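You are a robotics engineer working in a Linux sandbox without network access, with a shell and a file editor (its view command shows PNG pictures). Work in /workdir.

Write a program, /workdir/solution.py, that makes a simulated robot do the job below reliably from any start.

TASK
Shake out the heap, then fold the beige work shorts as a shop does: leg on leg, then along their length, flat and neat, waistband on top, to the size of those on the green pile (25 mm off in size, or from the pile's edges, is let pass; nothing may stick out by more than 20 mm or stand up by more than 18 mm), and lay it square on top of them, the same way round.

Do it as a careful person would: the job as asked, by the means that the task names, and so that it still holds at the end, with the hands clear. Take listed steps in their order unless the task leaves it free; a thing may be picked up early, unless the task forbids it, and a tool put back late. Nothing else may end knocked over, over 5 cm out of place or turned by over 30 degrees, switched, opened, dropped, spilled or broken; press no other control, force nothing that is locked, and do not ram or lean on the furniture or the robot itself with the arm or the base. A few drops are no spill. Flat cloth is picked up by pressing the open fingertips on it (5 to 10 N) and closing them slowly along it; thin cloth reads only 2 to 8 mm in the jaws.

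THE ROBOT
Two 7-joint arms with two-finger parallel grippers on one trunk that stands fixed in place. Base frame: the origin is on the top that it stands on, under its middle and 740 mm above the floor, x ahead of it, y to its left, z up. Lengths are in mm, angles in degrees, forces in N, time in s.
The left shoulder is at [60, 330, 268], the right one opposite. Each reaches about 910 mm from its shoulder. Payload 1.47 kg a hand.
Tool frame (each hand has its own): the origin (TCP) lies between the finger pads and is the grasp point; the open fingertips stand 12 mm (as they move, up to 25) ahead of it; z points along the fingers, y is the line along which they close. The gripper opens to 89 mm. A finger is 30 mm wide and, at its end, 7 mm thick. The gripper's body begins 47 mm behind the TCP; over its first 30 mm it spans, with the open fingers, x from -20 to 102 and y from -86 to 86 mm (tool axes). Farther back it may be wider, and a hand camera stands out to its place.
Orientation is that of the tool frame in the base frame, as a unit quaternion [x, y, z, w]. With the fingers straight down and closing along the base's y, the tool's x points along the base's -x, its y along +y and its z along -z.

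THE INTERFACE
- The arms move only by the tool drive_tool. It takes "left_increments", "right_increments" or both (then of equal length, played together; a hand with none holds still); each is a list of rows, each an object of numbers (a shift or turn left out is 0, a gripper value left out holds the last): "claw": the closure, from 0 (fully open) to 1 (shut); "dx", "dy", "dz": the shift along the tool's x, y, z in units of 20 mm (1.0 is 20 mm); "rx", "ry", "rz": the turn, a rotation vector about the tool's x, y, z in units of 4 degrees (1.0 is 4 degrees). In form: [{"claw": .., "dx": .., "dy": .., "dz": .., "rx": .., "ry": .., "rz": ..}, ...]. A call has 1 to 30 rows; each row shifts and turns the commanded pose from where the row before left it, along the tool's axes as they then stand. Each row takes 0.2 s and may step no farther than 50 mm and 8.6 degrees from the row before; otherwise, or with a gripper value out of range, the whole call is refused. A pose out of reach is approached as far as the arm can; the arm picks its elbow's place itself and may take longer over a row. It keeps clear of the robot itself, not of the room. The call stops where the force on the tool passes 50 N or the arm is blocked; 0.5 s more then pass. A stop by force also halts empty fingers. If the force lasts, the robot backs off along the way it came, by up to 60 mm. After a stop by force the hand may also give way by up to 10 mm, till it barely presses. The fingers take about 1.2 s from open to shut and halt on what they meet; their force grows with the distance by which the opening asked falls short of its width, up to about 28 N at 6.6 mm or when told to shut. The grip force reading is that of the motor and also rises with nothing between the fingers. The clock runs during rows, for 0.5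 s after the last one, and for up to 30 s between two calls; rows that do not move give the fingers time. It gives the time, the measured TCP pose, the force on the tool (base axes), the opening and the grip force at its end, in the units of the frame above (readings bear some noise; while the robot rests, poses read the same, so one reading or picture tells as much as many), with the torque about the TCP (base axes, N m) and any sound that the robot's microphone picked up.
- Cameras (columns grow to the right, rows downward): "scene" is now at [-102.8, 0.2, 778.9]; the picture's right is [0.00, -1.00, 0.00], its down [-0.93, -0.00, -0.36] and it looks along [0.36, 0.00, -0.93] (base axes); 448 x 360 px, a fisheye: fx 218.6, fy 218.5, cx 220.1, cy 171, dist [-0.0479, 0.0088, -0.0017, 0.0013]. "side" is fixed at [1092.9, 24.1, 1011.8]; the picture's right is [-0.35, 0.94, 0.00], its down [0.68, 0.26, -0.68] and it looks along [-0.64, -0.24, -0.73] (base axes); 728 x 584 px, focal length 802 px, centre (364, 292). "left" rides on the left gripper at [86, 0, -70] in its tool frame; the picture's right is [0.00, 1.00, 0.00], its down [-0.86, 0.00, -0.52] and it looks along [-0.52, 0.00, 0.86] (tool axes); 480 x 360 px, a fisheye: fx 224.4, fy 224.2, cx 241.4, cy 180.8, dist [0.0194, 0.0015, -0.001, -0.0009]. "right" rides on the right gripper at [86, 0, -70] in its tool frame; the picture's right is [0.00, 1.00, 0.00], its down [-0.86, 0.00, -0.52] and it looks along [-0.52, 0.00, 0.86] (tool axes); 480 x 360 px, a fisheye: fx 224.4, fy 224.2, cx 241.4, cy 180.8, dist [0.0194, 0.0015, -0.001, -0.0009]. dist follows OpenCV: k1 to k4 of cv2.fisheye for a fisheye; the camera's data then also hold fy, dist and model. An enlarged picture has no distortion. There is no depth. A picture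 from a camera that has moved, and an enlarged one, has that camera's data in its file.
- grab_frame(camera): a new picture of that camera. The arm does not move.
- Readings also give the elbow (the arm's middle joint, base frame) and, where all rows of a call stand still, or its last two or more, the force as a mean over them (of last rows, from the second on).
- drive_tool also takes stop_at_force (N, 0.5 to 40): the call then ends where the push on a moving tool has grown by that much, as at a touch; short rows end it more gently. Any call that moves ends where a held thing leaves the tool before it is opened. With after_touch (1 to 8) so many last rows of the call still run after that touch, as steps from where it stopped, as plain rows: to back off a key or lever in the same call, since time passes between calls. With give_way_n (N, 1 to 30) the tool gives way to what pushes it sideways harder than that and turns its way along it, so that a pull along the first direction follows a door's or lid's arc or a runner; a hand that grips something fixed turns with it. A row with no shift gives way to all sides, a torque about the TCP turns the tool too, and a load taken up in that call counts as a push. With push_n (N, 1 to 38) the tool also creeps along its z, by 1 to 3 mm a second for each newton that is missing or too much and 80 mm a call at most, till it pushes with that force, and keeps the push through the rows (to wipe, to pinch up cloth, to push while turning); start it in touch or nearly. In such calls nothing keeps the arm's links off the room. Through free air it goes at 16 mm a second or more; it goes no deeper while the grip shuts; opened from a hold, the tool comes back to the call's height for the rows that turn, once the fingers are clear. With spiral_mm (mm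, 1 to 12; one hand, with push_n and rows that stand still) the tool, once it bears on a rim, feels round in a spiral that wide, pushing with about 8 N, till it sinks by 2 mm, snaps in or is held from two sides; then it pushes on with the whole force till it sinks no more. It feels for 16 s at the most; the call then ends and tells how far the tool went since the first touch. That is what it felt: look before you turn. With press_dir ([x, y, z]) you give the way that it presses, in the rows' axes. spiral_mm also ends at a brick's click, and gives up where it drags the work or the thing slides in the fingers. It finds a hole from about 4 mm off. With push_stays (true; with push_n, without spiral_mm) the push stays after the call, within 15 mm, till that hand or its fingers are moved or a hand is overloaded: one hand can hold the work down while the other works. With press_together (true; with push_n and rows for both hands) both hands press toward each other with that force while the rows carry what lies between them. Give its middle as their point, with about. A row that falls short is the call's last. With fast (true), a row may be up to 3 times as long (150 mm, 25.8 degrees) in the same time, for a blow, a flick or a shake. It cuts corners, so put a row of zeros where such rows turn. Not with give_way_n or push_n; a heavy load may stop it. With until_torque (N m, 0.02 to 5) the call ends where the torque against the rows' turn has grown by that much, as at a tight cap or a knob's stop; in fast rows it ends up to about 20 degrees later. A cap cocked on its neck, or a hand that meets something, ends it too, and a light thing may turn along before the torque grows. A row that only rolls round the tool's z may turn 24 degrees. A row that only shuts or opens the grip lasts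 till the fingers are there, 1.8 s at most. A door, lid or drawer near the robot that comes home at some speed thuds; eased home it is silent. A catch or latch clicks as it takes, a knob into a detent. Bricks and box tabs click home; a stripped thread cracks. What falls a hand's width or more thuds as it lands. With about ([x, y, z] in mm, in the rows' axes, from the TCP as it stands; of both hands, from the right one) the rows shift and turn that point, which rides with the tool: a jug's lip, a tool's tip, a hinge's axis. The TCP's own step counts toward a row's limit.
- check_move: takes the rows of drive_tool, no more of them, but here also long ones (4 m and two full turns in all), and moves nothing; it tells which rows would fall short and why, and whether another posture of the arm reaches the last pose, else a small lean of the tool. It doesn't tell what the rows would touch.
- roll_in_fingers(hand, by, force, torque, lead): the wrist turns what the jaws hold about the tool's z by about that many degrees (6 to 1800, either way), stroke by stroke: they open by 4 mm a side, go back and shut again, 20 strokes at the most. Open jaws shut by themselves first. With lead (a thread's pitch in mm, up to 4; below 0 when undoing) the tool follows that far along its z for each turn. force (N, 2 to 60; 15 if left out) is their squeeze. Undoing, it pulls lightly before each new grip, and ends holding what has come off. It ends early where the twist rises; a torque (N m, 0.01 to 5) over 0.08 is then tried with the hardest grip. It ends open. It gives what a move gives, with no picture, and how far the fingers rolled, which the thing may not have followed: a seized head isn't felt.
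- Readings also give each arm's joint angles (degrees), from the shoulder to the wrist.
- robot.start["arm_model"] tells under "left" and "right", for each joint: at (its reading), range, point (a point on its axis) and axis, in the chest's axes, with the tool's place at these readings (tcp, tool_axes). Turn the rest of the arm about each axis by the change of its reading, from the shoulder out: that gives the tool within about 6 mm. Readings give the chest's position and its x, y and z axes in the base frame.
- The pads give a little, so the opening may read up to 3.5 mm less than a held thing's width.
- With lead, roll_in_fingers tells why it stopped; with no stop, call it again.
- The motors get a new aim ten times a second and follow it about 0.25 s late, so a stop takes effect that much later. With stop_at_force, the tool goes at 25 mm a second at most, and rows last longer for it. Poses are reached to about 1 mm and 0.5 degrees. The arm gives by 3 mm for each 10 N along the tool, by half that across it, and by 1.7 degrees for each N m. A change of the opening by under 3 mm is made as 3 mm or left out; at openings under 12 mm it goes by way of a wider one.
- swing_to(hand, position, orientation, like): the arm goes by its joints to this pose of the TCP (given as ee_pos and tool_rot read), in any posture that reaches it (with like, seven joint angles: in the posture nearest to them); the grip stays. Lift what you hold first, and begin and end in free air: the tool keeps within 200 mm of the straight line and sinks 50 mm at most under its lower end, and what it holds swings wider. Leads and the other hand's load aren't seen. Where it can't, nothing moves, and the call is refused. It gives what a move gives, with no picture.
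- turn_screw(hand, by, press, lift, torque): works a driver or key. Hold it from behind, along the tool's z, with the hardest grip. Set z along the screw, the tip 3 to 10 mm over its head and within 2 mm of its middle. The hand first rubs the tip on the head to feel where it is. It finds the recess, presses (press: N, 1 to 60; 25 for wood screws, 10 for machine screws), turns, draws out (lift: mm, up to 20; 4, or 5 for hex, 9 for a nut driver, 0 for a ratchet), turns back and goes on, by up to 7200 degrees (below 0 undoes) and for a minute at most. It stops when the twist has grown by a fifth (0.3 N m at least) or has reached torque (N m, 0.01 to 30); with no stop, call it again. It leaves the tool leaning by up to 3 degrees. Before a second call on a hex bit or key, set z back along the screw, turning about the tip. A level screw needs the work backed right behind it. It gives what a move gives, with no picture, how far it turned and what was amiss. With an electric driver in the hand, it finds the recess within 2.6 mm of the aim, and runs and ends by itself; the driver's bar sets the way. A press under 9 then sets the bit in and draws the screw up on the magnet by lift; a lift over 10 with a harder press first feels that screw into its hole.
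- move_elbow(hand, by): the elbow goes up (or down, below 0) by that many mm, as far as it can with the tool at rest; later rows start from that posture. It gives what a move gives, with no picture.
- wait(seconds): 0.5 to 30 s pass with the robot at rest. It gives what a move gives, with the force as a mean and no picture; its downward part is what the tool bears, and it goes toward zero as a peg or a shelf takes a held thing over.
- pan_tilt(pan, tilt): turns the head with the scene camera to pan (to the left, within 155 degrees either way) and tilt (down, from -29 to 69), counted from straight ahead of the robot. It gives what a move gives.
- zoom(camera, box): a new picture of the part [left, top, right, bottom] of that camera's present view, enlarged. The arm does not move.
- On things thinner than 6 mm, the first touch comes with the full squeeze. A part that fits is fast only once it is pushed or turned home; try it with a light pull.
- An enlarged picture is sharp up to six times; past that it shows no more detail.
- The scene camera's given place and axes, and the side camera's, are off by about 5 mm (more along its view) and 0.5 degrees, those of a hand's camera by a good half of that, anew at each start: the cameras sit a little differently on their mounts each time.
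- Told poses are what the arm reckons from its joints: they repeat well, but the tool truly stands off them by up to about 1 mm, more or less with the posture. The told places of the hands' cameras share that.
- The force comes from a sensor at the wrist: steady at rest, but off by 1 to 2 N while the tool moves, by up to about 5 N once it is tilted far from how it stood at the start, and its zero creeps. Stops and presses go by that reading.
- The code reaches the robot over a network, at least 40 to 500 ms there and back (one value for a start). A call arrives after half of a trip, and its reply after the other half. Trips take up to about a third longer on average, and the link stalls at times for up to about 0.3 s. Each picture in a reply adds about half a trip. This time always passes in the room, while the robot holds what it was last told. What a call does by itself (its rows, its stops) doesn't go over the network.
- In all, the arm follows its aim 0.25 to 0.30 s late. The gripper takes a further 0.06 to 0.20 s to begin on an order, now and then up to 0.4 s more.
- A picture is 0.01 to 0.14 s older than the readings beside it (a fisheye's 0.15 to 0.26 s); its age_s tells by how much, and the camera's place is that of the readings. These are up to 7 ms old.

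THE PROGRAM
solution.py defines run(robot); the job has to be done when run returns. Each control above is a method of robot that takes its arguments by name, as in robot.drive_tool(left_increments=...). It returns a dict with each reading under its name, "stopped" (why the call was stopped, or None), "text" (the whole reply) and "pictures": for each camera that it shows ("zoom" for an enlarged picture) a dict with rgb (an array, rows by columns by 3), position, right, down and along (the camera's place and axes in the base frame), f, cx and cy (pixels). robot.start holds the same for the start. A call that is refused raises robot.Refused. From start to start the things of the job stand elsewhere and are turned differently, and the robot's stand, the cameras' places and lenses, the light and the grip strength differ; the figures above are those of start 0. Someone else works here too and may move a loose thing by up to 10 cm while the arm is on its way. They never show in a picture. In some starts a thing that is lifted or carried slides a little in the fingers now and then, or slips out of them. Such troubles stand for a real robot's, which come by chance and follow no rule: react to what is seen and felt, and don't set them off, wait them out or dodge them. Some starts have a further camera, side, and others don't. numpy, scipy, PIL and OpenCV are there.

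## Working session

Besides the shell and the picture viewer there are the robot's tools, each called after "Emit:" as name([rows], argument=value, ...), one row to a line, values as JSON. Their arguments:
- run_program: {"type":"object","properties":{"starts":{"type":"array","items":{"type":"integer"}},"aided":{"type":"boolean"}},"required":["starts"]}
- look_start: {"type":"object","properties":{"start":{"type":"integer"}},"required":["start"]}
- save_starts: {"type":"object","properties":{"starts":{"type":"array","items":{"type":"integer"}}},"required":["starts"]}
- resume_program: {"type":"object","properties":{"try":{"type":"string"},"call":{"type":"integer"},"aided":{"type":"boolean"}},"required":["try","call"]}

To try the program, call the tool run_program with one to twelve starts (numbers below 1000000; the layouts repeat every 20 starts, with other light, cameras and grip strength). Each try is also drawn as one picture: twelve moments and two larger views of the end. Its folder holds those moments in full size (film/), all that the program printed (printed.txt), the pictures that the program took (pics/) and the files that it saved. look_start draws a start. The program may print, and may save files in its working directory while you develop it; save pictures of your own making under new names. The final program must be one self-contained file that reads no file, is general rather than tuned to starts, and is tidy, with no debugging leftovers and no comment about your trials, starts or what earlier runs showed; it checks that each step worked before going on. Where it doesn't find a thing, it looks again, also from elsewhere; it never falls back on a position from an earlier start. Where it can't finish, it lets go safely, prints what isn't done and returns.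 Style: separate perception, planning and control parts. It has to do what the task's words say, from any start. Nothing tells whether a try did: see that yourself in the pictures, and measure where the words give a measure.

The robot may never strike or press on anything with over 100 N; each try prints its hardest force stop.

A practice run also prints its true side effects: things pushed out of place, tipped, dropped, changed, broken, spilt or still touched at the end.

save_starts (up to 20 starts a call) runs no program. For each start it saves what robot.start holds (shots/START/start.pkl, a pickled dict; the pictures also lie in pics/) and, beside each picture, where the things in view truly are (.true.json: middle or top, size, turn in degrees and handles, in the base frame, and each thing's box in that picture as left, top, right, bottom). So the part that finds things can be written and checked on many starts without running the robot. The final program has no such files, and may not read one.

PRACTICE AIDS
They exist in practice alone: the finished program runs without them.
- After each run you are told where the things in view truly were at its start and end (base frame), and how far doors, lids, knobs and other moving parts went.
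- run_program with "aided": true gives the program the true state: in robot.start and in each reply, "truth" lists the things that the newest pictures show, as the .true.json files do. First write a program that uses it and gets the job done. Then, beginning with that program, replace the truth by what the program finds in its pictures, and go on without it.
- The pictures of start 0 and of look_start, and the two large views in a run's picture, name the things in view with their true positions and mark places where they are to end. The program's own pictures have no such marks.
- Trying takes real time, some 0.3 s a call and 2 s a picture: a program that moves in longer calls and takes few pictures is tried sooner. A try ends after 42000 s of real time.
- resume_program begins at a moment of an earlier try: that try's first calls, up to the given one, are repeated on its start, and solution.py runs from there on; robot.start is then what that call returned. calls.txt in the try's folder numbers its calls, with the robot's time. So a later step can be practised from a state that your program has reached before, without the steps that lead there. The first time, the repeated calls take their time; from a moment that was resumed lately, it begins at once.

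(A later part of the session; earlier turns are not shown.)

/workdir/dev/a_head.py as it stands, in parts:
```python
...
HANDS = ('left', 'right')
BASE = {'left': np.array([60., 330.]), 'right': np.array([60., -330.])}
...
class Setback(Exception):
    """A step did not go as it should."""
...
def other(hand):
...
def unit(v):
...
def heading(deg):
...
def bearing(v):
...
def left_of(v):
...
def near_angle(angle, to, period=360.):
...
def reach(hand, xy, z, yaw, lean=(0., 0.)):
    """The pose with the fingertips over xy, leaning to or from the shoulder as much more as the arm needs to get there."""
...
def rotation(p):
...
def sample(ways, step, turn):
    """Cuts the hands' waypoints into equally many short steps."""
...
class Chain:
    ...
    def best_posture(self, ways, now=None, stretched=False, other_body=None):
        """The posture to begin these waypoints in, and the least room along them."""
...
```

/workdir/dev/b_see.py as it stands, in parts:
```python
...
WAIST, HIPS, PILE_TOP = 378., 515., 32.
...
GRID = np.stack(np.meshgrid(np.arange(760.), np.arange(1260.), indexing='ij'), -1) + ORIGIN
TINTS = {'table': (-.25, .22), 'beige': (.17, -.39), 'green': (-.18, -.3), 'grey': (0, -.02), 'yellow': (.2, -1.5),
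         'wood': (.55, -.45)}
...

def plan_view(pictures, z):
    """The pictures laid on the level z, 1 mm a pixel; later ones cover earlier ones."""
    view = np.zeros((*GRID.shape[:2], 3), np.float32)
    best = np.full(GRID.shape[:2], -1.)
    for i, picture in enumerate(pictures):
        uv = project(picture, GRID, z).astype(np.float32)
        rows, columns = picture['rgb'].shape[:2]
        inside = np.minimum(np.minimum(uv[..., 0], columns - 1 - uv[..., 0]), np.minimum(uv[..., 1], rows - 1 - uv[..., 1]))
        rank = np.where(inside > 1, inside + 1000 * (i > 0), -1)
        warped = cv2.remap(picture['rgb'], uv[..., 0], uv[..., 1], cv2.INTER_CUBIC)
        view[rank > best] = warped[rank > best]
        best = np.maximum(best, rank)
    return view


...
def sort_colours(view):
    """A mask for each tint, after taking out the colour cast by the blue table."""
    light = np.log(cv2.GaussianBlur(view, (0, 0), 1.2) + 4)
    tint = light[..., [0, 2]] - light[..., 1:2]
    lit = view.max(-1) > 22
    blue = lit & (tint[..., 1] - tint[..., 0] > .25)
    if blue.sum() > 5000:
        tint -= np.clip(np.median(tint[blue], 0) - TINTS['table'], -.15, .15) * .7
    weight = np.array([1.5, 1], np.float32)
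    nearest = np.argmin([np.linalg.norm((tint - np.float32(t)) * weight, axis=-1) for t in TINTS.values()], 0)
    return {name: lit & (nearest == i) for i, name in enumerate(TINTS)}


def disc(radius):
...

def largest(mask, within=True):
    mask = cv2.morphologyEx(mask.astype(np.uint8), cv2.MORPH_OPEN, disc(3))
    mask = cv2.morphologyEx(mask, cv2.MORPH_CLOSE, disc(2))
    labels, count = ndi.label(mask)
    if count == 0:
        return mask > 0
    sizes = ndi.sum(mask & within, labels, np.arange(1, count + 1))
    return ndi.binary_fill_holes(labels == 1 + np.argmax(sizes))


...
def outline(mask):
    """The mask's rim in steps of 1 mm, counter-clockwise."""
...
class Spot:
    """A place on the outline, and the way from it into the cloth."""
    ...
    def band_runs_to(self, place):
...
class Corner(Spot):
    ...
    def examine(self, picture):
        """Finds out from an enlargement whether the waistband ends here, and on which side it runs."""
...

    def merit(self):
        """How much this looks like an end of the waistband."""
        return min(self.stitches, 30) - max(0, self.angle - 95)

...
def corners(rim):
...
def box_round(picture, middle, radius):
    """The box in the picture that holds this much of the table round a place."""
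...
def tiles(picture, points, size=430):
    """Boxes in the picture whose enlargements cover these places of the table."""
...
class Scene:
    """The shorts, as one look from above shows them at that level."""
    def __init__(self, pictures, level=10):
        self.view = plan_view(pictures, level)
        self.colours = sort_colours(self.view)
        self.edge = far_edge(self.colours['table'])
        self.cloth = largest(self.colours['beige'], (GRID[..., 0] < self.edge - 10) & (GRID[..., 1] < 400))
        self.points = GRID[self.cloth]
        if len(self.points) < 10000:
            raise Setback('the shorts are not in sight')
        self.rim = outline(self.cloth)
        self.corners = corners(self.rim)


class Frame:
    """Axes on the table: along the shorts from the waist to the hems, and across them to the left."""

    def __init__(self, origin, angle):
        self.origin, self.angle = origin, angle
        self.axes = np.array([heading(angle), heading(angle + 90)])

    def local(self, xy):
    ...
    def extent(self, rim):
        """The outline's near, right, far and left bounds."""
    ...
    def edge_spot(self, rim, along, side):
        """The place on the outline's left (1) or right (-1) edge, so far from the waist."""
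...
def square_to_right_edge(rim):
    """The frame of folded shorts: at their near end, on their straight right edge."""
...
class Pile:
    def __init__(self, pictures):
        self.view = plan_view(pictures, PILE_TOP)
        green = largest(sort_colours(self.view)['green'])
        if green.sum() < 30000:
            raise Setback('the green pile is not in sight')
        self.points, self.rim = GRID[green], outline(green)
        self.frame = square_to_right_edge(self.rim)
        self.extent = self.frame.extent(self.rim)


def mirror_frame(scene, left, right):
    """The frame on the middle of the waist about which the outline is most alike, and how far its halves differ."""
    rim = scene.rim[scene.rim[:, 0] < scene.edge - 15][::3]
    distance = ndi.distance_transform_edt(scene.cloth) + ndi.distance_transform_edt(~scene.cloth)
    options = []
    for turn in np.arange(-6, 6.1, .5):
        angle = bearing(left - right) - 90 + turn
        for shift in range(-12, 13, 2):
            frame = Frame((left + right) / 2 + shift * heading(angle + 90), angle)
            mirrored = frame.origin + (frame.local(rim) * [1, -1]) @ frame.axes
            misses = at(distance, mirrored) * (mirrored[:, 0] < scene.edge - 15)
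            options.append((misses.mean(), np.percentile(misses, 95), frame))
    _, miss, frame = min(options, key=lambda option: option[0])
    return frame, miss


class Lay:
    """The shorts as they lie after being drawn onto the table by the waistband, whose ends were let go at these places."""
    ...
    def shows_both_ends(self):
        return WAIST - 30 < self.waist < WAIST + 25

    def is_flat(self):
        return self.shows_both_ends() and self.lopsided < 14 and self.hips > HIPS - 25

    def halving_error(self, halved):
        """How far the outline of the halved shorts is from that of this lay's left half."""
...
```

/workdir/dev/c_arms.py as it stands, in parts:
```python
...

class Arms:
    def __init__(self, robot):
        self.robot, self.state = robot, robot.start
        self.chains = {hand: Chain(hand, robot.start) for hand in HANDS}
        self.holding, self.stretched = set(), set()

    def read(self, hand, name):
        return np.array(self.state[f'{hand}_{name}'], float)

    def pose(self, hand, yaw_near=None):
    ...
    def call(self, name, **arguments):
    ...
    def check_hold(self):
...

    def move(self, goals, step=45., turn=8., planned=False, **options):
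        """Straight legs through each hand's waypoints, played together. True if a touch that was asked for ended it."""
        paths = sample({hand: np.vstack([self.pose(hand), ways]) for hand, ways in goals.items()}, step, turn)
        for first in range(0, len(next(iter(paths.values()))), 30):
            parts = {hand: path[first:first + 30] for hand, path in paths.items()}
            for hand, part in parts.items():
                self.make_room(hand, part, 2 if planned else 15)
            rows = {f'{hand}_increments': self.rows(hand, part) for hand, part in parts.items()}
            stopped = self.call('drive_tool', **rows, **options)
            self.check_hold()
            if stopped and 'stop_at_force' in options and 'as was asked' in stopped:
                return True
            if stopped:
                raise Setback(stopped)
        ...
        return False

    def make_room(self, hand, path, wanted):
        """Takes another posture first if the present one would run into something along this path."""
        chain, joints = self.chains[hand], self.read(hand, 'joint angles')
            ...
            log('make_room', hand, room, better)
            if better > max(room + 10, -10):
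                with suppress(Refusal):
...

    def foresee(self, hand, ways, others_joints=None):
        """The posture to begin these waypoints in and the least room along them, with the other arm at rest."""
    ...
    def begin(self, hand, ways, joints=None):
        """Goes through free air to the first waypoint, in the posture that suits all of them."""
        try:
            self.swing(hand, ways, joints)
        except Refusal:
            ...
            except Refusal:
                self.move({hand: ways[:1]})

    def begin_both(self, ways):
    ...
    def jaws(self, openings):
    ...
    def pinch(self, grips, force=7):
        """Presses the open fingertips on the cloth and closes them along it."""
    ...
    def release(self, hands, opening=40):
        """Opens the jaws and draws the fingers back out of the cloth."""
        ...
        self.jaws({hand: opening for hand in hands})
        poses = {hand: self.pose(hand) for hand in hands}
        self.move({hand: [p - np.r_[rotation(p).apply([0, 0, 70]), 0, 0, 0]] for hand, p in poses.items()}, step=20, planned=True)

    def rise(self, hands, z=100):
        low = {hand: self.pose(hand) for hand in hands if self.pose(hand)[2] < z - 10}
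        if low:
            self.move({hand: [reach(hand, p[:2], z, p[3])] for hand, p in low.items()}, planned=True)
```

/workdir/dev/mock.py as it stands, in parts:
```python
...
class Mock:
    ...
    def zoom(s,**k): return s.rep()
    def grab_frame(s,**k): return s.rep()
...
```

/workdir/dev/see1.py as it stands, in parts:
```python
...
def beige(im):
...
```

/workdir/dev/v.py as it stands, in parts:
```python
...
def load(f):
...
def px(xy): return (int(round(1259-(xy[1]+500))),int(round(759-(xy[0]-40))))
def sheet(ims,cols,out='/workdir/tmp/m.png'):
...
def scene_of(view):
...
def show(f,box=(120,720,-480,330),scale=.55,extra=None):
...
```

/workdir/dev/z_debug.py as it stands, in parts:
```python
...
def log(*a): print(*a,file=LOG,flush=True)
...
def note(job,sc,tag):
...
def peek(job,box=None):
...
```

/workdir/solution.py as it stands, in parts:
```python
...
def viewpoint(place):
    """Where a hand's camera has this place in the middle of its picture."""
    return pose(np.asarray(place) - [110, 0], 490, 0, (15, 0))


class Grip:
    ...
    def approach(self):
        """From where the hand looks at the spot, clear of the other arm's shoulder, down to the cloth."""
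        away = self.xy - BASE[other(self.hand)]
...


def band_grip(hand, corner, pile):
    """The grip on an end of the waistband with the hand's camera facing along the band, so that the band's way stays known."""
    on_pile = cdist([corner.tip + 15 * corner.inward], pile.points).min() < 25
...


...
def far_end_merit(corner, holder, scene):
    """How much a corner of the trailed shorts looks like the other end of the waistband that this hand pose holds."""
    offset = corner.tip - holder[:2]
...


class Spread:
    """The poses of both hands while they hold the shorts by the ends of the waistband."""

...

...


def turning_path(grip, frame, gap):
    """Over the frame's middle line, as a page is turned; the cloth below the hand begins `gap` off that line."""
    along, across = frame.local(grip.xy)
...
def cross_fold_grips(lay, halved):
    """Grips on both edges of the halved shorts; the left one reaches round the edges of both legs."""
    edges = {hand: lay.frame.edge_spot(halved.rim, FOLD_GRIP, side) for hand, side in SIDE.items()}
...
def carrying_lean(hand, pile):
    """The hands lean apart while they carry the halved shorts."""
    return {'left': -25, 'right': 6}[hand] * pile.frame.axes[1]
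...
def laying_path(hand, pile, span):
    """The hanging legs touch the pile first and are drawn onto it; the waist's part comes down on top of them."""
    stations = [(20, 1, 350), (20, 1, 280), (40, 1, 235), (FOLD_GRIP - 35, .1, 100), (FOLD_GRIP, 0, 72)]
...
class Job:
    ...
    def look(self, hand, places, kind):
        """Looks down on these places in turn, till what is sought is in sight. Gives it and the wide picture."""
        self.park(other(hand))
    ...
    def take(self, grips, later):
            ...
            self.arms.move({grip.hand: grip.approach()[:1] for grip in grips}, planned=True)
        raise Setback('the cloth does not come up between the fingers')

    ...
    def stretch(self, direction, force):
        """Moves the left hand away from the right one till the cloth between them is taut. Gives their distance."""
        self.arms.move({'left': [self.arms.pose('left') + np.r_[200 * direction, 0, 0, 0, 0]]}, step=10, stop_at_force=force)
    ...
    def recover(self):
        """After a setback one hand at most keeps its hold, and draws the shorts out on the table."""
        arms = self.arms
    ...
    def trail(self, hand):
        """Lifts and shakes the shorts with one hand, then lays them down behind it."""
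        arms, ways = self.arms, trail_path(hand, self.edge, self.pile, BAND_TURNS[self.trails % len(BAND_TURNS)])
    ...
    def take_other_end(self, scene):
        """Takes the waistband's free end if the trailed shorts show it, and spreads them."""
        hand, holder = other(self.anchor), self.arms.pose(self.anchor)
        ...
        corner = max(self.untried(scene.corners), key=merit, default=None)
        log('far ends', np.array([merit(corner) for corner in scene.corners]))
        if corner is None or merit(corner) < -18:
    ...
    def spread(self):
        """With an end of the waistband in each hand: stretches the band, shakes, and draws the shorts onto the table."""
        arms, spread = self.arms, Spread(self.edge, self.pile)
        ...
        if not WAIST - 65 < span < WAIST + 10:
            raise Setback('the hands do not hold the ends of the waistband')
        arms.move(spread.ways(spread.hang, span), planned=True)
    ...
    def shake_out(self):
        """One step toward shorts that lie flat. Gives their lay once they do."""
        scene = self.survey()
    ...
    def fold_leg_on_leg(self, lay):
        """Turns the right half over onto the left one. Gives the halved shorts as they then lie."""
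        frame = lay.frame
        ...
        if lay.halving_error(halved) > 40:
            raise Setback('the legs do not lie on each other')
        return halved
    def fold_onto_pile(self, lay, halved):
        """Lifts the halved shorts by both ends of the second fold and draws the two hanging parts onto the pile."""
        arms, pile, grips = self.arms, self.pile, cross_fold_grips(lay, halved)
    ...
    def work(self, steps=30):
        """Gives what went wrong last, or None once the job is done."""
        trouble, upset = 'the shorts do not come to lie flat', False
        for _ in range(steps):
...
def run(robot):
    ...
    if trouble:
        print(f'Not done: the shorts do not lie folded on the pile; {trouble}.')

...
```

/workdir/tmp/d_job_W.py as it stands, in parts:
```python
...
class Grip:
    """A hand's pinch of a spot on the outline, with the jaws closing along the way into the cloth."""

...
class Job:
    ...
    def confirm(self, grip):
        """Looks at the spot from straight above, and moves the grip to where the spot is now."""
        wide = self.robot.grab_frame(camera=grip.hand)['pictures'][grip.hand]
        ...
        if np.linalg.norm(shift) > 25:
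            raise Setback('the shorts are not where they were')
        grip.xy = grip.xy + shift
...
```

View /workdir/tmp/m.png

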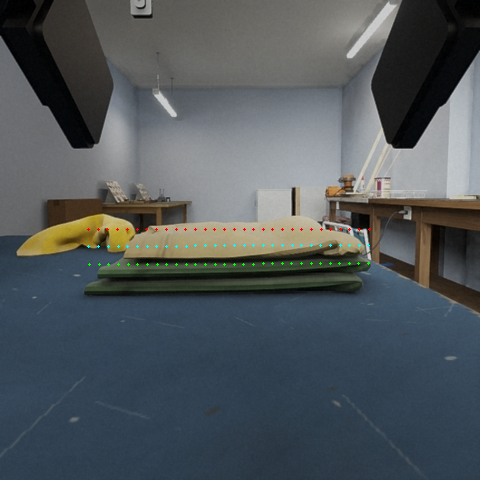

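```bash
cd /workdir; mkdir -p tmp/old2; cp dev/[abcd]_*.py dev/z_debug.py tmp/old2/; python3 - <<'E'
import re
def sub(f,a,b):
    s=open(f).read(); assert s.count(a)==1,(f,a,s.count(a)); open(f,'w').write(s.replace(a,b))
B='dev/b_see.py'
sub(B,'''    """A mask for each tint, after taking out the colour cast by the blue table."""
    light = np.log(cv2.GaussianBlur(view, (0, 0), 1.2) + 4)
    tint = light[..., [0, 2]] - light[..., 1:2]
    lit = view.max(-1) > 22
    blue = lit & (tint[..., 1] - tint[..., 0] > .25)
    if blue.sum() > 5000:
        tint -= np.clip(np.median(tint[blue], 0) - TINTS['table'], -.15, .15) * .7
    weight''','''    """A mask for each tint, after taking out the colour cast by the blue table. Warm glare counts as beige."""
    smooth = cv2.GaussianBlur(view, (0, 0), 1.2)
    tint = np.log((smooth[..., [0, 2]] + 4) / (smooth[..., 1:2] + 4))
    lit = view.max(-1) > 22
    table = lit & (tint[..., 1] - tint[..., 0] > .25)
    if table.sum() > 5000:
        tint -= np.clip(np.median(tint[table], 0) - TINTS['table'], -.15, .15) * .7
    red, green, blue = np.moveaxis(smooth, -1, 0)
    tint[(red > 220) & (red > green - 4) & (red > blue + 16) & (blue > 140)] = TINTS['beige']
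    weight''')
sub(B,'''def largest(mask, within=True):
    mask = cv2.morphologyEx(mask.astype(np.uint8), cv2.MORPH_OPEN, disc(3))
    mask = cv2.morphologyEx(mask, cv2.MORPH_CLOSE, disc(2))
''','''def solid(mask, radius=3):
    """The mask without its specks and threads."""
    return cv2.morphologyEx(mask.astype(np.uint8), cv2.MORPH_OPEN, disc(radius))


def largest(mask, within=True):
    mask = cv2.morphologyEx(solid(mask), cv2.MORPH_CLOSE, disc(2))
''')
sub(B,'''        self.cloth = largest(self.colours['beige'], (GRID[..., 0] < self.edge - 10) & (GRID[..., 1] < 400))
''','''        beige = self.colours['beige'] & (cv2.dilate(solid(self.colours['yellow'], 4), disc(12)) == 0)
        self.cloth = largest(beige, GRID[..., 0] < self.edge - 10)
''')
sub(B,'''    def merit(self):
        """How much this looks like an end of the waistband."""
''','''    def hand(self):
        """The hand on whose side this end of the waistband comes to lie without being turned over."""
        return 'right' if self.band @ left_of(self.inward) > 0 else 'left'

    def merit(self):
        """How much this looks like an end of the waistband."""
''')
sub(B,'''        self.points, self.rim = GRID[green], outline(green)
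        self.frame = square_to_right_edge(self.rim)
        self.extent = self.frame.extent(self.rim)
''','''        self.points, self.rim = GRID[green], outline(green)
        self.frame = square_to_right_edge(self.rim)
        self.extent = self.frame.extent(self.rim)

    def beyond(self, xy):
        """How far these places are outside the pile's bounds."""
        local = self.frame.local(xy)
        return np.maximum(self.extent[:2] - local, local - self.extent[2:]).max(-1)


class Packet(Scene):
    """The folded shorts on the pile."""

    def __init__(self, pile, pictures):
        super().__init__(pictures, PILE_TOP + 15)
        self.extent = pile.frame.extent(self.rim)
        errors = self.extent - pile.extent
        strayed = pile.beyond(GRID[largest(self.colours['green'])]).max(initial=0)
        self.misfit = max(*np.abs(errors), *np.abs(errors[2:] - errors[:2]), strayed)
        self.errors = np.r_[errors, strayed]  # debug
''')
sub(B,'''        return WAIST - 30 < self.waist < WAIST + 25

    def is_flat(self):
        return self.shows_both_ends() and self.lopsided < 14 and self.hips > HIPS - 25
''','''        return WAIST - 30 - 20 * (self.hips > HIPS - 25) < self.waist < WAIST + 25

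    def is_flat(self):
        return abs(self.waist - WAIST) < 25 and self.lopsided < 14 and self.hips > HIPS - 20
''')
C='dev/c_arms.py'
sub(C,'''    def move(self, goals, step=45., turn=8., planned=False, **options):
        """Straight legs through each hand's waypoints, played together. True if a touch that was asked for ended it."""
        paths = sample({hand: np.vstack([self.pose(hand), ways]) for hand, ways in goals.items()}, step, turn)
''','''    def move(self, goals, step=45., room=2., **options):
        """Straight legs through each hand's waypoints, played together. True if a touch that was asked for ended it."""
        paths = sample({hand: np.vstack([self.pose(hand), ways]) for hand, ways in goals.items()}, step, 8)
''')
sub(C,"self.make_room(hand, part, 2 if planned else 15)","self.make_room(hand, part, room)")
sub(C,'''        """Takes another posture first if the present one would run into something along this path."""''','''        """Takes another posture first, if high enough for that, where the present one lacks room along this path."""''')
sub(C,"if better > max(room + 10, -10):","if better > max(room + 10, -10) and ways[0][2] > SWING_Z:")
sub(C,"class Arms:\n","SWING_Z = 150.\n\n\nclass Arms:\n")
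sub(C,'''        """Goes through free air to the first waypoint, in the posture that suits all of them."""
        try:''','''        """Goes through free air to the first waypoint, in the posture that suits all of them."""
        self.rise([hand])
        try:''')
sub(C,"self.move({hand: ways[:1]})","self.move({hand: ways[:1]}, room=15)")
sub(C,'''        poses = {hand: self.pose(hand) for hand in hands}
        self.move({hand: [p - np.r_[rotation(p).apply([0, 0, 70]), 0, 0, 0]] for hand, p in poses.items()}, step=20, planned=True)

    def rise(self, hands, z=100):
        low = {hand: self.pose(hand) for hand in hands if self.pose(hand)[2] < z - 10}
        if low:
            self.move({hand: [reach(hand, p[:2], z, p[3])] for hand, p in low.items()}, planned=True)''','''        if low := self.below(hands, SWING_Z):
            self.move({hand: [p - np.r_[rotation(p).apply([0, 0, 70]), 0, 0, 0]] for hand, p in low.items()}, 20, -np.inf)

    def rise(self, hands, z=SWING_Z):
        if low := self.below(hands, z - 10):
            self.move({hand: [reach(hand, p[:2], z, p[3])] for hand, p in low.items()}, room=-np.inf)

    def below(self, hands, z):
        return {hand: self.pose(hand) for hand in hands if self.pose(hand)[2] < z}''')
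E
cat > dev/d_job.py <<'E'


# ---------------------------------------------------------------- planning

PARK = {'left': pose((330, 470), 400, 0), 'right': pose((250, -335), 850, 0, (70, 0))}
LOOKOUTS = [(445, -100), (445, 100), (480, -200), (450, 350)]
SIDE = {'left': 1, 'right': -1}
TOUCH_Z, HOVER_Z = 40., 180.
Bite = namedtuple('Bite', 'opening inset sweep tilt thickness', defaults=(0., 0., 1.))
NIP, SCOOP, PLEAT, TUFT = Bite(32., 11.), Bite(32., 10., 10., 5.), Bite(36., 24.), Bite(36., 48.)
SECOND_BITES = {NIP: SCOOP, SCOOP: PLEAT}
BAND_TURNS = (-90, 100)
FOLD_GRIP, FOLD_DEPTH = 224., 34.
SHORT, ONWARD = 8., 6.
VEER, AHEAD, MIDDLE = 13., 4., 122.
TENSION = 6.
FETCH = 'drag'  # debug


def natural_yaw(hand, xy):
    return bearing(np.asarray(xy) - BASE[hand])


def viewpoint(place):
    """Where a hand's camera has this place in the middle of its picture."""
    return pose(np.asarray(place) - [110, 0], 490, 0, (15, 0))


class Grip:
    """A hand's pinch of a spot on the outline, with the jaws closing along the way into the cloth."""

    def __init__(self, hand, spot, bite=NIP, facing=None, level=0.):
        self.hand, self.spot, self.bite, self.level = hand, spot, bite, level
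        natural = natural_yaw(hand, spot.tip)
        self.yaw = near_angle(near_angle(bearing(spot.inward) + 90, natural if facing is None else facing, 180), natural)

    @property
    def xy(self):
        return self.spot.tip + self.bite.inset * self.spot.inward

    def above(self, z):
        lean = self.bite.tilt * self.spot.inward
        return reach(self.hand, self.xy - (z - 28) * np.radians(lean), z + self.level, self.yaw, lean)

    def approach(self):
        """From where the hand looks at the spot, clear of the other arm's shoulder, down to the cloth."""
        away = self.xy - BASE[other(self.hand)]
        aside = unit(away) * max(0, 250 - np.linalg.norm(away))
        return [self.above(HOVER_Z) + np.r_[aside, 0, 0, 0, 0], self.above(85), self.above(TOUCH_Z)]


def band_grip(hand, corner):
    """The grip on an end of the waistband with the hand's camera facing along the band, so that the band's way stays known."""
    return Grip(hand, corner, NIP, bearing(corner.band))


def fetching_path(grip, heap):
    """Drags a corner out of the heap to where the other hand gets at it well."""
    goal = np.array([300, -20 + 50 * SIDE[grip.hand]])
    yaw = grip.yaw + near_angle(bearing(heap - goal) - bearing(grip.spot.inward), 0)
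    return [grip.above(80), reach(grip.hand, goal - 30 * unit(goal - grip.xy), 80, yaw), reach(grip.hand, goal, TOUCH_Z, yaw)]


def trail_path(hand, start, edge, pile, band_turn):
    """Up till the shorts hang from this hand, and down along the table with the waistband turned that far from the way."""
    far, left = min(edge - 120, 520), pile.frame.origin[1]
    first, last = np.array({'left': ((far, -270), (290, min(left - 60, 210))), 'right': ((far, left - 100), (380, -345))}[hand])
    high = np.array([420, -80])
    yaw = near_angle(bearing(last - first) - band_turn * SIDE[hand], natural_yaw(hand, high))
    return [reach(hand, (start[:2] + high) / 2, max(400, start[2]), start[3]),
            reach(hand, high, 720, yaw, (25, -25 * SIDE[hand])), reach(hand, first, 700, yaw),
            *[reach(hand, first + share * (last - first), z, yaw) for share, z in ((.3, 500), (.65, 260), (1, 45))]]


def far_end_merit(corner, holder, scene):
    """How much a corner of the trailed shorts looks like the other end of the waistband that this hand pose holds."""
    offset, stitches = corner.tip - holder[:2], min(corner.stitches, 30)
    sideways = left_of(unit(scene.points.mean(0) - holder[:2]))
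    unexpected = offset @ sideways * np.sign(heading(holder[3]) @ sideways) < 20
    astray = max(0, abs(np.linalg.norm(offset) - 320) - 40)
    return stitches / 2 - (30 - stitches) * unexpected - max(0, corner.angle - 105) - astray / 2


class Spread:
    """The poses of both hands while they hold the shorts by the ends of the waistband."""

    def __init__(self, edge, pile):
        self.middle = min(-15, pile.frame.origin[1] - 305)
        waist_x = max(edge - 475, 60 + np.sqrt(max(0, 210 ** 2 - (158 + self.middle) ** 2)))
        self.hang = [(420, 560)]
        self.shake = [(490, 500), (410, 570)] * 2 + self.hang
        self.draw = [(edge + 60, 520), (edge + 50, 90), (400, 60), (waist_x, 42)]
        self.preview = self.ways(self.hang + self.shake[:1] + self.draw + [(waist_x + 10, 110)], WAIST - 20)

    def ways(self, points, span):
        return {hand: [reach(hand, (x, self.middle + side * span / 2), z, -110 * side) for x, z in points]
                for hand, side in SIDE.items()}


def turning_path(grip, frame, gap):
    """Over the frame's middle line, as a page is turned; the cloth below the hand begins `gap` off that line."""
    along, across = frame.local(grip.xy)
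    turn = near_angle(-2 * (bearing(grip.spot.inward) - frame.angle - 90), 0)
    width = -across - gap
    stations = [(-.55, .58), (0, .9), (0, .88), (.55, .52), (.85, .2), (1, 0)]
    path = []
    for i, (out, up) in enumerate(stations, 1):
        place = frame.place(along + ONWARD * i / 6, out * width + (-gap if i < 3 else gap - SHORT))
        path.append(reach(grip.hand, place, TOUCH_Z + up * (width - 15), grip.yaw + turn * i / 6))
    return path


def cross_fold_grips(lay, halved):
    """Grips on both edges of the halved shorts; the left one reaches round the edges of both legs."""
    edges = {hand: lay.frame.edge_spot(halved.rim, FOLD_GRIP, side) for hand, side in SIDE.items()}
    lower_leg = lay.frame.edge_spot(lay.scene.rim, FOLD_GRIP, 1)
    opening = np.clip((lower_leg.tip - edges['left'].tip) @ lower_leg.inward, 0, 25) + FOLD_DEPTH + 7
    both_legs = Bite(opening, inset=opening / 2 - 7, sweep=opening / 2 - 2, tilt=10., thickness=4.)
    return [Grip('right', edges['right'], SCOOP), Grip('left', edges['left'], both_legs)]


def carrying_lean(hand, pile):
    """The hands lean apart while they carry the halved shorts."""
    return {'left': -25, 'right': 6}[hand] * pile.frame.axes[1]


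def lifting_path(grip, frame, pile):
    place = frame.place(FOLD_GRIP + 10, frame.local(grip.xy)[1] - grip.bite.sweep * SIDE[grip.hand])
    return [reach(grip.hand, place, z, frame.angle, carrying_lean(grip.hand, pile) * share) for z, share in ((100, .5), (350, 1))]


def laying_path(hand, pile, span):
    """The hanging legs touch the pile first and are drawn onto it; the waist's part comes down on top of them."""
    stations = [(40, 1, 345), (40, 1, 270), (60, 1, 225), (FOLD_GRIP - 30, .1, 100), (FOLD_GRIP + AHEAD, 0, 72)]
    return [reach(hand, pile.frame.place(along, MIDDLE + VEER * share + SIDE[hand] * span / 2), z, pile.frame.angle,
                  carrying_lean(hand, pile)) for along, share, z in stations]


def patting_rows(frame, packet):
    """Rows of pats with the left fingertips over the top layer, to and fro, from the fold to the waistband."""
    near, right, far, _ = packet.extent
    rows = []
    for i, along in enumerate(np.linspace(far - 15, near + 22, 9)):
        width = np.interp(along, (near, far - 50), (160, 245))
        places = [frame.place(along, right + across) for across in np.linspace(22, width, 6 if i < 3 else 5 if i < 6 else 4)]
        rows.append([reach('left', xy, PILE_TOP + z, frame.angle) for xy in places[::(-1) ** i] for z in (64, 28, 28, 28, 64)])
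    return rows


# ---------------------------------------------------------------- the job

class Job:
    def __init__(self, robot):
        self.robot, self.arms = robot, Arms(robot)
        self.pile = self.edge = None
        self.anchor = None      # the hand that holds what is taken for an end of the waistband
        self.turns = []         # the turns of the waistband that are still to be tried with that hold
        self.ends = {}          # where the hands last let go of ends of the waistband
        self.tried = []         # corners that were no good since the shorts last moved
        self.spreads = 0        # how often the shorts were spread since they last hung from one hand

    # Looking

    def park(self, hand):
        if hand not in self.arms.holding and np.linalg.norm(self.arms.pose(hand) - PARK[hand]) > 10:
            self.arms.begin(hand, [PARK[hand]])

    def enlarge(self, hand, box):
        return self.robot.zoom(camera=hand, box=box)['pictures']['zoom']

    def look(self, hand, places, kind):
        """Looks down on these places in turn, till what is sought is in sight. Gives it and the wide picture."""
        self.park(other(hand))
        for place in places:
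            self.arms.begin(hand, [viewpoint(place)])
            self.arms.jaws({hand: 80})
            wide = self.robot.grab_frame(camera=hand)['pictures'][hand]
            try:
                return kind([wide] + [self.enlarge(hand, box) for box in tiles(wide, kind([wide]).points)]), wide
            except Setback as setback:
                missing = setback
        raise missing

    def survey(self):
        hand = 'left' if 'right' in self.arms.holding else 'right'
        scene, wide = self.look(hand, LOOKOUTS, Scene)
        self.edge = self.edge or scene.edge
        held = [self.arms.tip(hand) for hand in self.arms.holding]
        scene.corners = [corner for corner in scene.corners if corner.tip[0] < self.edge - 5
                         and all(np.linalg.norm(corner.tip - xy) > 150 for xy in held)]
        for corner in scene.corners:
            corner.examine(self.enlarge(hand, box_round(wide, corner.tip + 30 * corner.inward, 65)))
        note(self, scene, 'survey')
        return scene

    def find_pile(self, green):
        places = ([green.mean(0)] if len(green) else []) + [(450, 450), (450, 200)]
        self.pile, _ = self.look('left', places, Pile)
        log('pile', self.pile.frame.origin, self.pile.frame.angle, self.pile.extent)

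    def look_at_packet(self):
        packet, _ = self.look('left', [self.pile.points.mean(0), *LOOKOUTS], partial(Packet, self.pile))
        note(self, packet, 'packet')
        log('errors near right far left strayed', packet.errors, packet.misfit)
        return packet

    def confirm(self, grip):
        """Looks at the spot from straight above, and moves the grip to where the spot is now."""
        wide, spot = self.robot.grab_frame(camera=grip.hand)['pictures'][grip.hand], grip.spot
        scene = Scene([wide, self.enlarge(grip.hand, box_round(wide, spot.tip, 70))], 10 + grip.level)
        alike = [corner.tip for corner in scene.corners if isinstance(spot, Corner) and corner.inward @ spot.inward > .7]
        for places, most in ((alike, 25), (scene.rim, 20)):
            place = min(places, key=lambda xy: np.linalg.norm(xy - spot.tip), default=np.inf)
            if np.linalg.norm(place - spot.tip) < most:
                log('confirm', grip.hand, spot.tip, place - spot.tip, most)
                spot.tip = place
                return
        raise Setback('the shorts are not where they were')

    # Taking hold and letting go

    def take(self, grips, later):
        """Takes these grips, in postures that suit the waypoints that follow; a pinch that gets too little is tried again."""
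        arms, ways = self.arms, {grip.hand: grip.approach() + later[grip.hand] for grip in grips}
        if len(grips) == 2:
            arms.begin_both(ways)
        else:
            self.park(other(grips[0].hand))
            arms.begin(grips[0].hand, ways[grips[0].hand])
        for last in (False, False, True):
            arms.jaws({grip.hand: 70 for grip in grips})
            for grip in grips:
                self.confirm(grip)
            arms.pinch(grips)
            grips = [grip for grip in grips if grip.hand not in arms.holding
                     or not last and arms.read(grip.hand, 'width') < grip.bite.thickness]
            if not grips:
                return
            log('MISS', [(grip.hand, grip.bite, arms.read(grip.hand, 'width')) for grip in grips])
            arms.release([grip.hand for grip in grips])
            for grip in grips:
                grip.bite = SECOND_BITES.get(grip.bite, grip.bite)
            arms.move({grip.hand: grip.approach()[:1] for grip in grips})
        raise Setback('the cloth does not come up between the fingers')

    def let_go(self, hands=HANDS, z=SWING_Z):
        if self.anchor in hands:
            self.anchor = None
        self.arms.release(hands)
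        self.arms.rise(hands, z)
        self.arms.stretched = set()

    def stretch(self, direction, force):
        """Moves the left hand away from the right one till the cloth between them is taut. Gives their distance."""
        self.arms.move({'left': [self.arms.pose('left') + np.r_[200 * direction, 0, 0, 0, 0]]}, step=10, stop_at_force=force)
        return self.arms.span()

    def recover(self, keep=True):
        """After a setback one hand at most keeps its hold, and draws the shorts out on the table."""
        arms = self.arms
        with suppress(Setback):
            arms.check_hold()
        holders = sorted(arms.holding, key=lambda hand: hand != self.anchor)[:keep]
        if busy := (arms.holding | set(arms.below(HANDS, HOVER_Z + 40))) - set(holders):
            self.let_go(sorted(busy))
        arms.stretched = set()
        for hand in holders:
            self.trail(hand)
            if hand != self.anchor:
                self.let_go([hand])

    # Shaking out

    def trail(self, hand):
        """Lifts and shakes the shorts with one hand, then lays them down behind it."""
        arms, turn = self.arms, self.turns.pop(0) if self.turns else BAND_TURNS[1]
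        ways = trail_path(hand, arms.pose(hand), self.edge, self.pile, turn)
        self.tried, self.ends, self.spreads = [], {}, 0
        log('trail', hand, turn)
        self.park(other(hand))
        arms.move({hand: ways[:1]})
        arms.make_room(hand, ways[1:], 25)
        arms.move({hand: ways[1:2]})
        arms.move({hand: [ways[1] - [0, 0, 70, 0, 0, 0], ways[1]] * 2}, step=100, fast=True)
        arms.move({hand: ways[2:3]})
        arms.call('wait', seconds=.5)
        arms.move({hand: ways[3:]}, room=10)

    def fresh_corners(self, scene):
        """The corners that lie off the pile and have not been tried."""
        return [corner for corner in scene.corners if self.pile.beyond(corner.tip) > 15
                and all(np.linalg.norm(corner.tip - xy) > 25 for xy in self.tried)]

    def ease(self, grip):
        """How well a hand gets at its grip, with the other hand parked."""
        parked = self.arms.chains[other(grip.hand)].best_posture([PARK[other(grip.hand)]])[0]
        room = self.arms.foresee(grip.hand, grip.approach(), parked)[1]
        return min(room, 35) - np.linalg.norm(grip.above(TOUCH_Z)[4:])

    def was_end(self, corner):
        return any(np.linalg.norm(corner.tip - xy) < 50 for xy in self.ends.values())

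    def take_one_end(self, scene):
        """Takes the corner that is most like an end of the waistband, or fetches it for the hand of that side."""
        for corner in sorted(self.fresh_corners(scene), key=lambda corner: -corner.merit() - 20 * self.was_end(corner)):
            self.tried.append(corner.tip)
            own, helper = band_grip(corner.hand(), corner), Grip(other(corner.hand()), corner)
            log('first', own.hand, own.xy, own.yaw, bearing(corner.inward), self.ease(own), self.ease(helper))
            if self.ease(own) > 5:
                self.turns = list(BAND_TURNS[::-1] if self.spreads else BAND_TURNS)
                self.take([own], {own.hand: trail_path(own.hand, own.above(TOUCH_Z), self.edge, self.pile, self.turns[0])})
                self.anchor = own.hand
                return self.trail(own.hand)
            if self.ease(helper) > -10:
                return self.fetch(helper, scene)
        self.tried = []
        self.pull_out(scene, 0)

    def fetch(self, grip, scene):
        if FETCH == 'trail':  # debug
            grip, self.turns = band_grip(grip.hand, grip.spot), [90]  # debug
            self.take([grip], {grip.hand: trail_path(grip.hand, grip.above(TOUCH_Z), self.edge, self.pile, 90)})  # debug
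            self.trail(grip.hand)  # debug
            self.ends = {grip.hand: self.arms.tip(grip.hand)}  # debug
            return self.let_go([grip.hand])  # debug
        ways = {grip.hand: fetching_path(grip, scene.points.mean(0))}
        self.take([grip], ways)
        self.arms.move(ways, step=30)
        self.tried, self.ends = [], {grip.hand: self.arms.tip(grip.hand)}
        self.let_go([grip.hand])

    def pull_out(self, scene, level):
        """Takes the shorts by a tuft well inside their outline, and trails them over the table."""
        hand = 'left' if scene.points[:, 1].mean() > 0 else 'right'
        grip = Grip(hand, scene.thick_spot(self.pile.frame.place(0, 150) if level else (350, 0)), TUFT, level=level)
        log('pull_out', hand, grip.xy)
        self.turns = []
        self.take([grip], {hand: trail_path(hand, grip.above(TOUCH_Z), self.edge, self.pile, BAND_TURNS[1])})
        self.trail(hand)
        self.let_go([hand])

    def take_other_end(self, scene):
        """Takes the waistband's free end if the trailed shorts show it, and spreads them."""
        hand, holder = other(self.anchor), self.arms.pose(self.anchor)
        merit = partial(far_end_merit, holder=holder, scene=scene)
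        corner = max(self.fresh_corners(scene), key=merit, default=None)
        log('far ends', np.array([merit(corner) for corner in scene.corners]))
        if corner is None or merit(corner) < -18:
            if self.turns:
                return self.trail(self.anchor)
            self.tried = [holder[:2]]
            return self.let_go([self.anchor])
        corner.band_runs_to(holder[:2])
        grip = band_grip(hand, corner)
        log('second', grip.hand, grip.xy, grip.yaw, corner.hand())
        self.take([grip], {hand: [grip.above(200), *Spread(self.edge, self.pile).preview[hand]]})
        self.spread()

    def take_both_ends(self, lay):
        self.take([band_grip(hand, lay.corners[hand]) for hand in HANDS[::-1]], Spread(self.edge, self.pile).preview)
        self.anchor, self.turns = 'right', list(BAND_TURNS[::-1])
        self.spread()

    def spread(self):
        """With an end of the waistband in each hand: stretches the band, shakes, and draws the shorts onto the table."""
        arms, spread = self.arms, Spread(self.edge, self.pile)
        arms.move({hand: [reach(hand, arms.tip(hand), 200, arms.pose(hand)[3])] for hand in HANDS})
        arms.move(spread.ways(spread.hang, np.clip(arms.span(), 295, 320)))
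        for hand in HANDS:
            arms.make_room(hand, spread.preview[hand], 15)
        span = self.stretch(heading(90), TENSION) - 3
        log('span', span)
        if not WAIST - 55 < span < WAIST + 20:
            raise Setback('the hands do not hold the ends of the waistband')
        arms.move(spread.ways(spread.hang, span - 10))
        arms.move(spread.ways(spread.shake, span - 10), step=120, fast=True)
        arms.move(spread.ways(spread.draw, span), step=35)
        self.ends, self.tried, self.spreads = {hand: arms.tip(hand) for hand in HANDS}, [], self.spreads + 1
        self.let_go()

    def shake_out(self):
        """One step toward shorts that lie flat. Gives their lay once they do."""
        scene = self.survey()
        if self.pile is None:
            self.find_pile(GRID[largest(scene.colours['green'])])
        if self.anchor in self.arms.holding:
            return self.take_other_end(scene)
        if np.mean(self.pile.beyond(scene.points) < 0) > .25:
            return self.pull_out(self.look_at_packet(), PILE_TOP + 15)
        if len(self.ends) == 2 and len(scene.corners) > 1:
            lay = Lay(scene, self.ends)
            if lay.is_flat():
                return lay
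            if lay.shows_both_ends() and self.spreads < 3:
                return self.take_both_ends(lay)
        return self.take_one_end(scene)

    # Folding

    def fold_leg_on_leg(self, lay):
        """Turns the right half over onto the left one. Gives the halved shorts as they then lie."""
        frame = lay.frame
        along = min(420, frame.local(np.array([self.edge - 30, frame.origin[1] - 270]))[0])
        grips = [Grip('right', frame.edge_spot(lay.scene.rim, along, -1)), Grip('left', lay.corners['right'])]
        ways = {grip.hand: turning_path(grip, frame, {'left': 0, 'right': 25}[grip.hand]) for grip in grips}
        log('F1')
        self.arms.stretched = {'right'}
        self.take(grips, ways)
        self.anchor, self.turns, self.ends = 'left', list(BAND_TURNS), {}
        self.arms.move(ways, step=30)
        self.let_go()
        self.find_pile(self.pile.points)
        halved, _ = self.look('right', [frame.place(210, 150), *LOOKOUTS], partial(Scene, level=18))
        note(self, halved, 'half')
        if lay.halving_error(halved) > 35:
            raise Setback('the legs do not lie on each other')
        return halved

    def fold_onto_pile(self, lay, halved):
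        """Lifts the halved shorts by both ends of the second fold and draws the two hanging parts onto the pile."""
        arms, pile, grips = self.arms, self.pile, cross_fold_grips(lay, halved)
        lift = {grip.hand: lifting_path(grip, lay.frame, pile) for grip in grips}
        log('F2', [grip.spot.tip for grip in grips])
        arms.stretched = {'right'}
        self.take(grips, {hand: lift[hand] + laying_path(hand, pile, 200) for hand in HANDS})
        arms.move(lift, step=30)
        span = self.stretch(lay.frame.axes[1], 2.5) - 4
        log('span', span)
        peek(self, [130, 130, 280, 280])
        ways = {hand: laying_path(hand, pile, span) for hand in HANDS}
        arms.move({hand: way[:1] for hand, way in ways.items()}, step=30)
        arms.move({hand: way[1:] for hand, way in ways.items()}, step=25)
        self.let_go(z=220)

    def pat_flat(self, packet):
        rows = patting_rows(self.pile.frame, packet)
        self.arms.begin('left', [rows[0][0] + [0, 0, 100, 0, 0, 0], rows[0][-2], rows[-1][1]])
        self.arms.jaws({'left': 20})
        for row in rows:
            self.arms.move({'left': row[:1]})
            for first in range(0, len(row), 15):
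                try:
                    self.arms.move({'left': row[first:first + 15]})
                except Setback:
                    log('HARD PAT')
                    self.arms.rise(['left'])
            if row is rows[2] or row is rows[5]: peek(self)  # debug
        self.arms.rise(['left'], 220)

    def checked_packet(self, most):
        packet = self.look_at_packet()
        if packet.misfit > most:
            raise Setback(f'the folded shorts are {packet.misfit:.0f} mm off the edges or the size of the pile')
        return packet

    def fold(self, lay):
        self.fold_onto_pile(lay, self.fold_leg_on_leg(lay))
        self.pat_flat(self.checked_packet(28))
        self.checked_packet(23)

    def work(self, steps=40):
        """Gives what went wrong last, or None once the job is done."""
        trouble, setbacks = 'the shorts do not come to lie flat', 0
        for _ in range(steps):
            try:
                if setbacks:
                    self.recover(keep=setbacks < 3)
                if lay := self.shake_out():
                    return self.fold(lay)
                setbacks = 0
            except Setback as setback:
                log('SETBACK', setback)
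                trouble, setbacks = str(setback), setbacks + 1
        return trouble

    def clear_away(self):
        self.anchor = None
        for step in (self.recover, partial(self.recover, keep=False), *(partial(self.park, hand) for hand in HANDS)):
            with suppress(Setback):
                step()


def run(robot):
    job = Job(robot)
    trouble = job.work()
    job.clear_away()
    if trouble:
        print(f'Not done: the shorts do not lie folded on the pile; {trouble}.')
E
python3 - <<'E'
def sub(f,a,b):
    s=open(f).read(); assert s.count(a)==1,(f,a,s.count(a)); open(f,'w').write(s.replace(a,b))
sub('/workdir/dev/b_see.py','''        self.corners = corners(self.rim)
''','''        self.corners = corners(self.rim)

    def thick_spot(self, near):
        """The spot on the outline, near this place, that has plenty of cloth behind it."""
        depth = ndi.distance_transform_edt(self.cloth)
        inner = GRID[depth >= min(45, depth.max())]
        middle = inner[np.argmin(np.linalg.norm(inner - near, axis=1))]
        tip = self.rim[np.argmin(np.linalg.norm(self.rim - middle, axis=1))]
        return Spot(tip, unit(middle - tip))
''')
E
cat > tmp/t_mask.py <<'E'
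exec(open('/workdir/dev/v.py').read().split("if __name__")[0])
old={}; exec(''.join(open('/workdir/tmp/old2/'+f).read() for f in ('a_head.py','b_see.py')),old)
out=[]
for f in sorted(glob.glob('/workdir/runs/031*/view*.png')):
    v,i=load(f); old['plan_view']=lambda *a:v
    a=scene_of(v).cloth; b=old['Scene']([]).cloth
    d=((a&~b).sum(),(b&~a).sum())
    if max(d)>250: print(f[14:],i['V'],d); out.append(f)
def ex(sc,im,info):
    for p in sc.rim[::2]: cv2.circle(im,px(p),2,(255,0,255),-1)
    return ''
sheet([show(f,box=(100,760,-480,680),scale=.28,extra=ex) for f in out],5)
E
python3 tmp/t_mask.py
```

```text
031_start0/view05.png packet (np.int64(5), np.int64(3481))
031_start10/view05.png packet (np.int64(36108), np.int64(0))
031_start15/view02.png survey (np.int64(8194), np.int64(0))
031_start15/view03.png survey (np.int64(60747), np.int64(0))
031_start15/view04.png survey (np.int64(21414), np.int64(0))
031_start15/view05.png survey (np.int64(59168), np.int64(0))
031_start15/view06.png survey (np.int64(63241), np.int64(0))
031_start15/view07.png survey (np.int64(66917), np.int64(0))
031_start15/view08.png survey (np.int64(68989), np.int64(0))
031_start19/view02.png survey (np.int64(10753), np.int64(0))
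031_start2/view06.png survey (np.int64(1073), np.int64(0))
031_start2/view08.png survey (np.int64(388), np.int64(0))
031_start2/view11.png survey (np.int64(7903), np.int64(0))
031_start5/view05.png packet (np.int64(28769), np.int64(0))
031_start7/view05.png packet (np.int64(15592), np.int64(0))
031_start7/view06.png packet (np.int64(11325), np.int64(0))
031_start8/view05.png packet (np.int64(5386), np.int64(0))
031_start8/view06.png packet (np.int64(900), np.int64(0))
```

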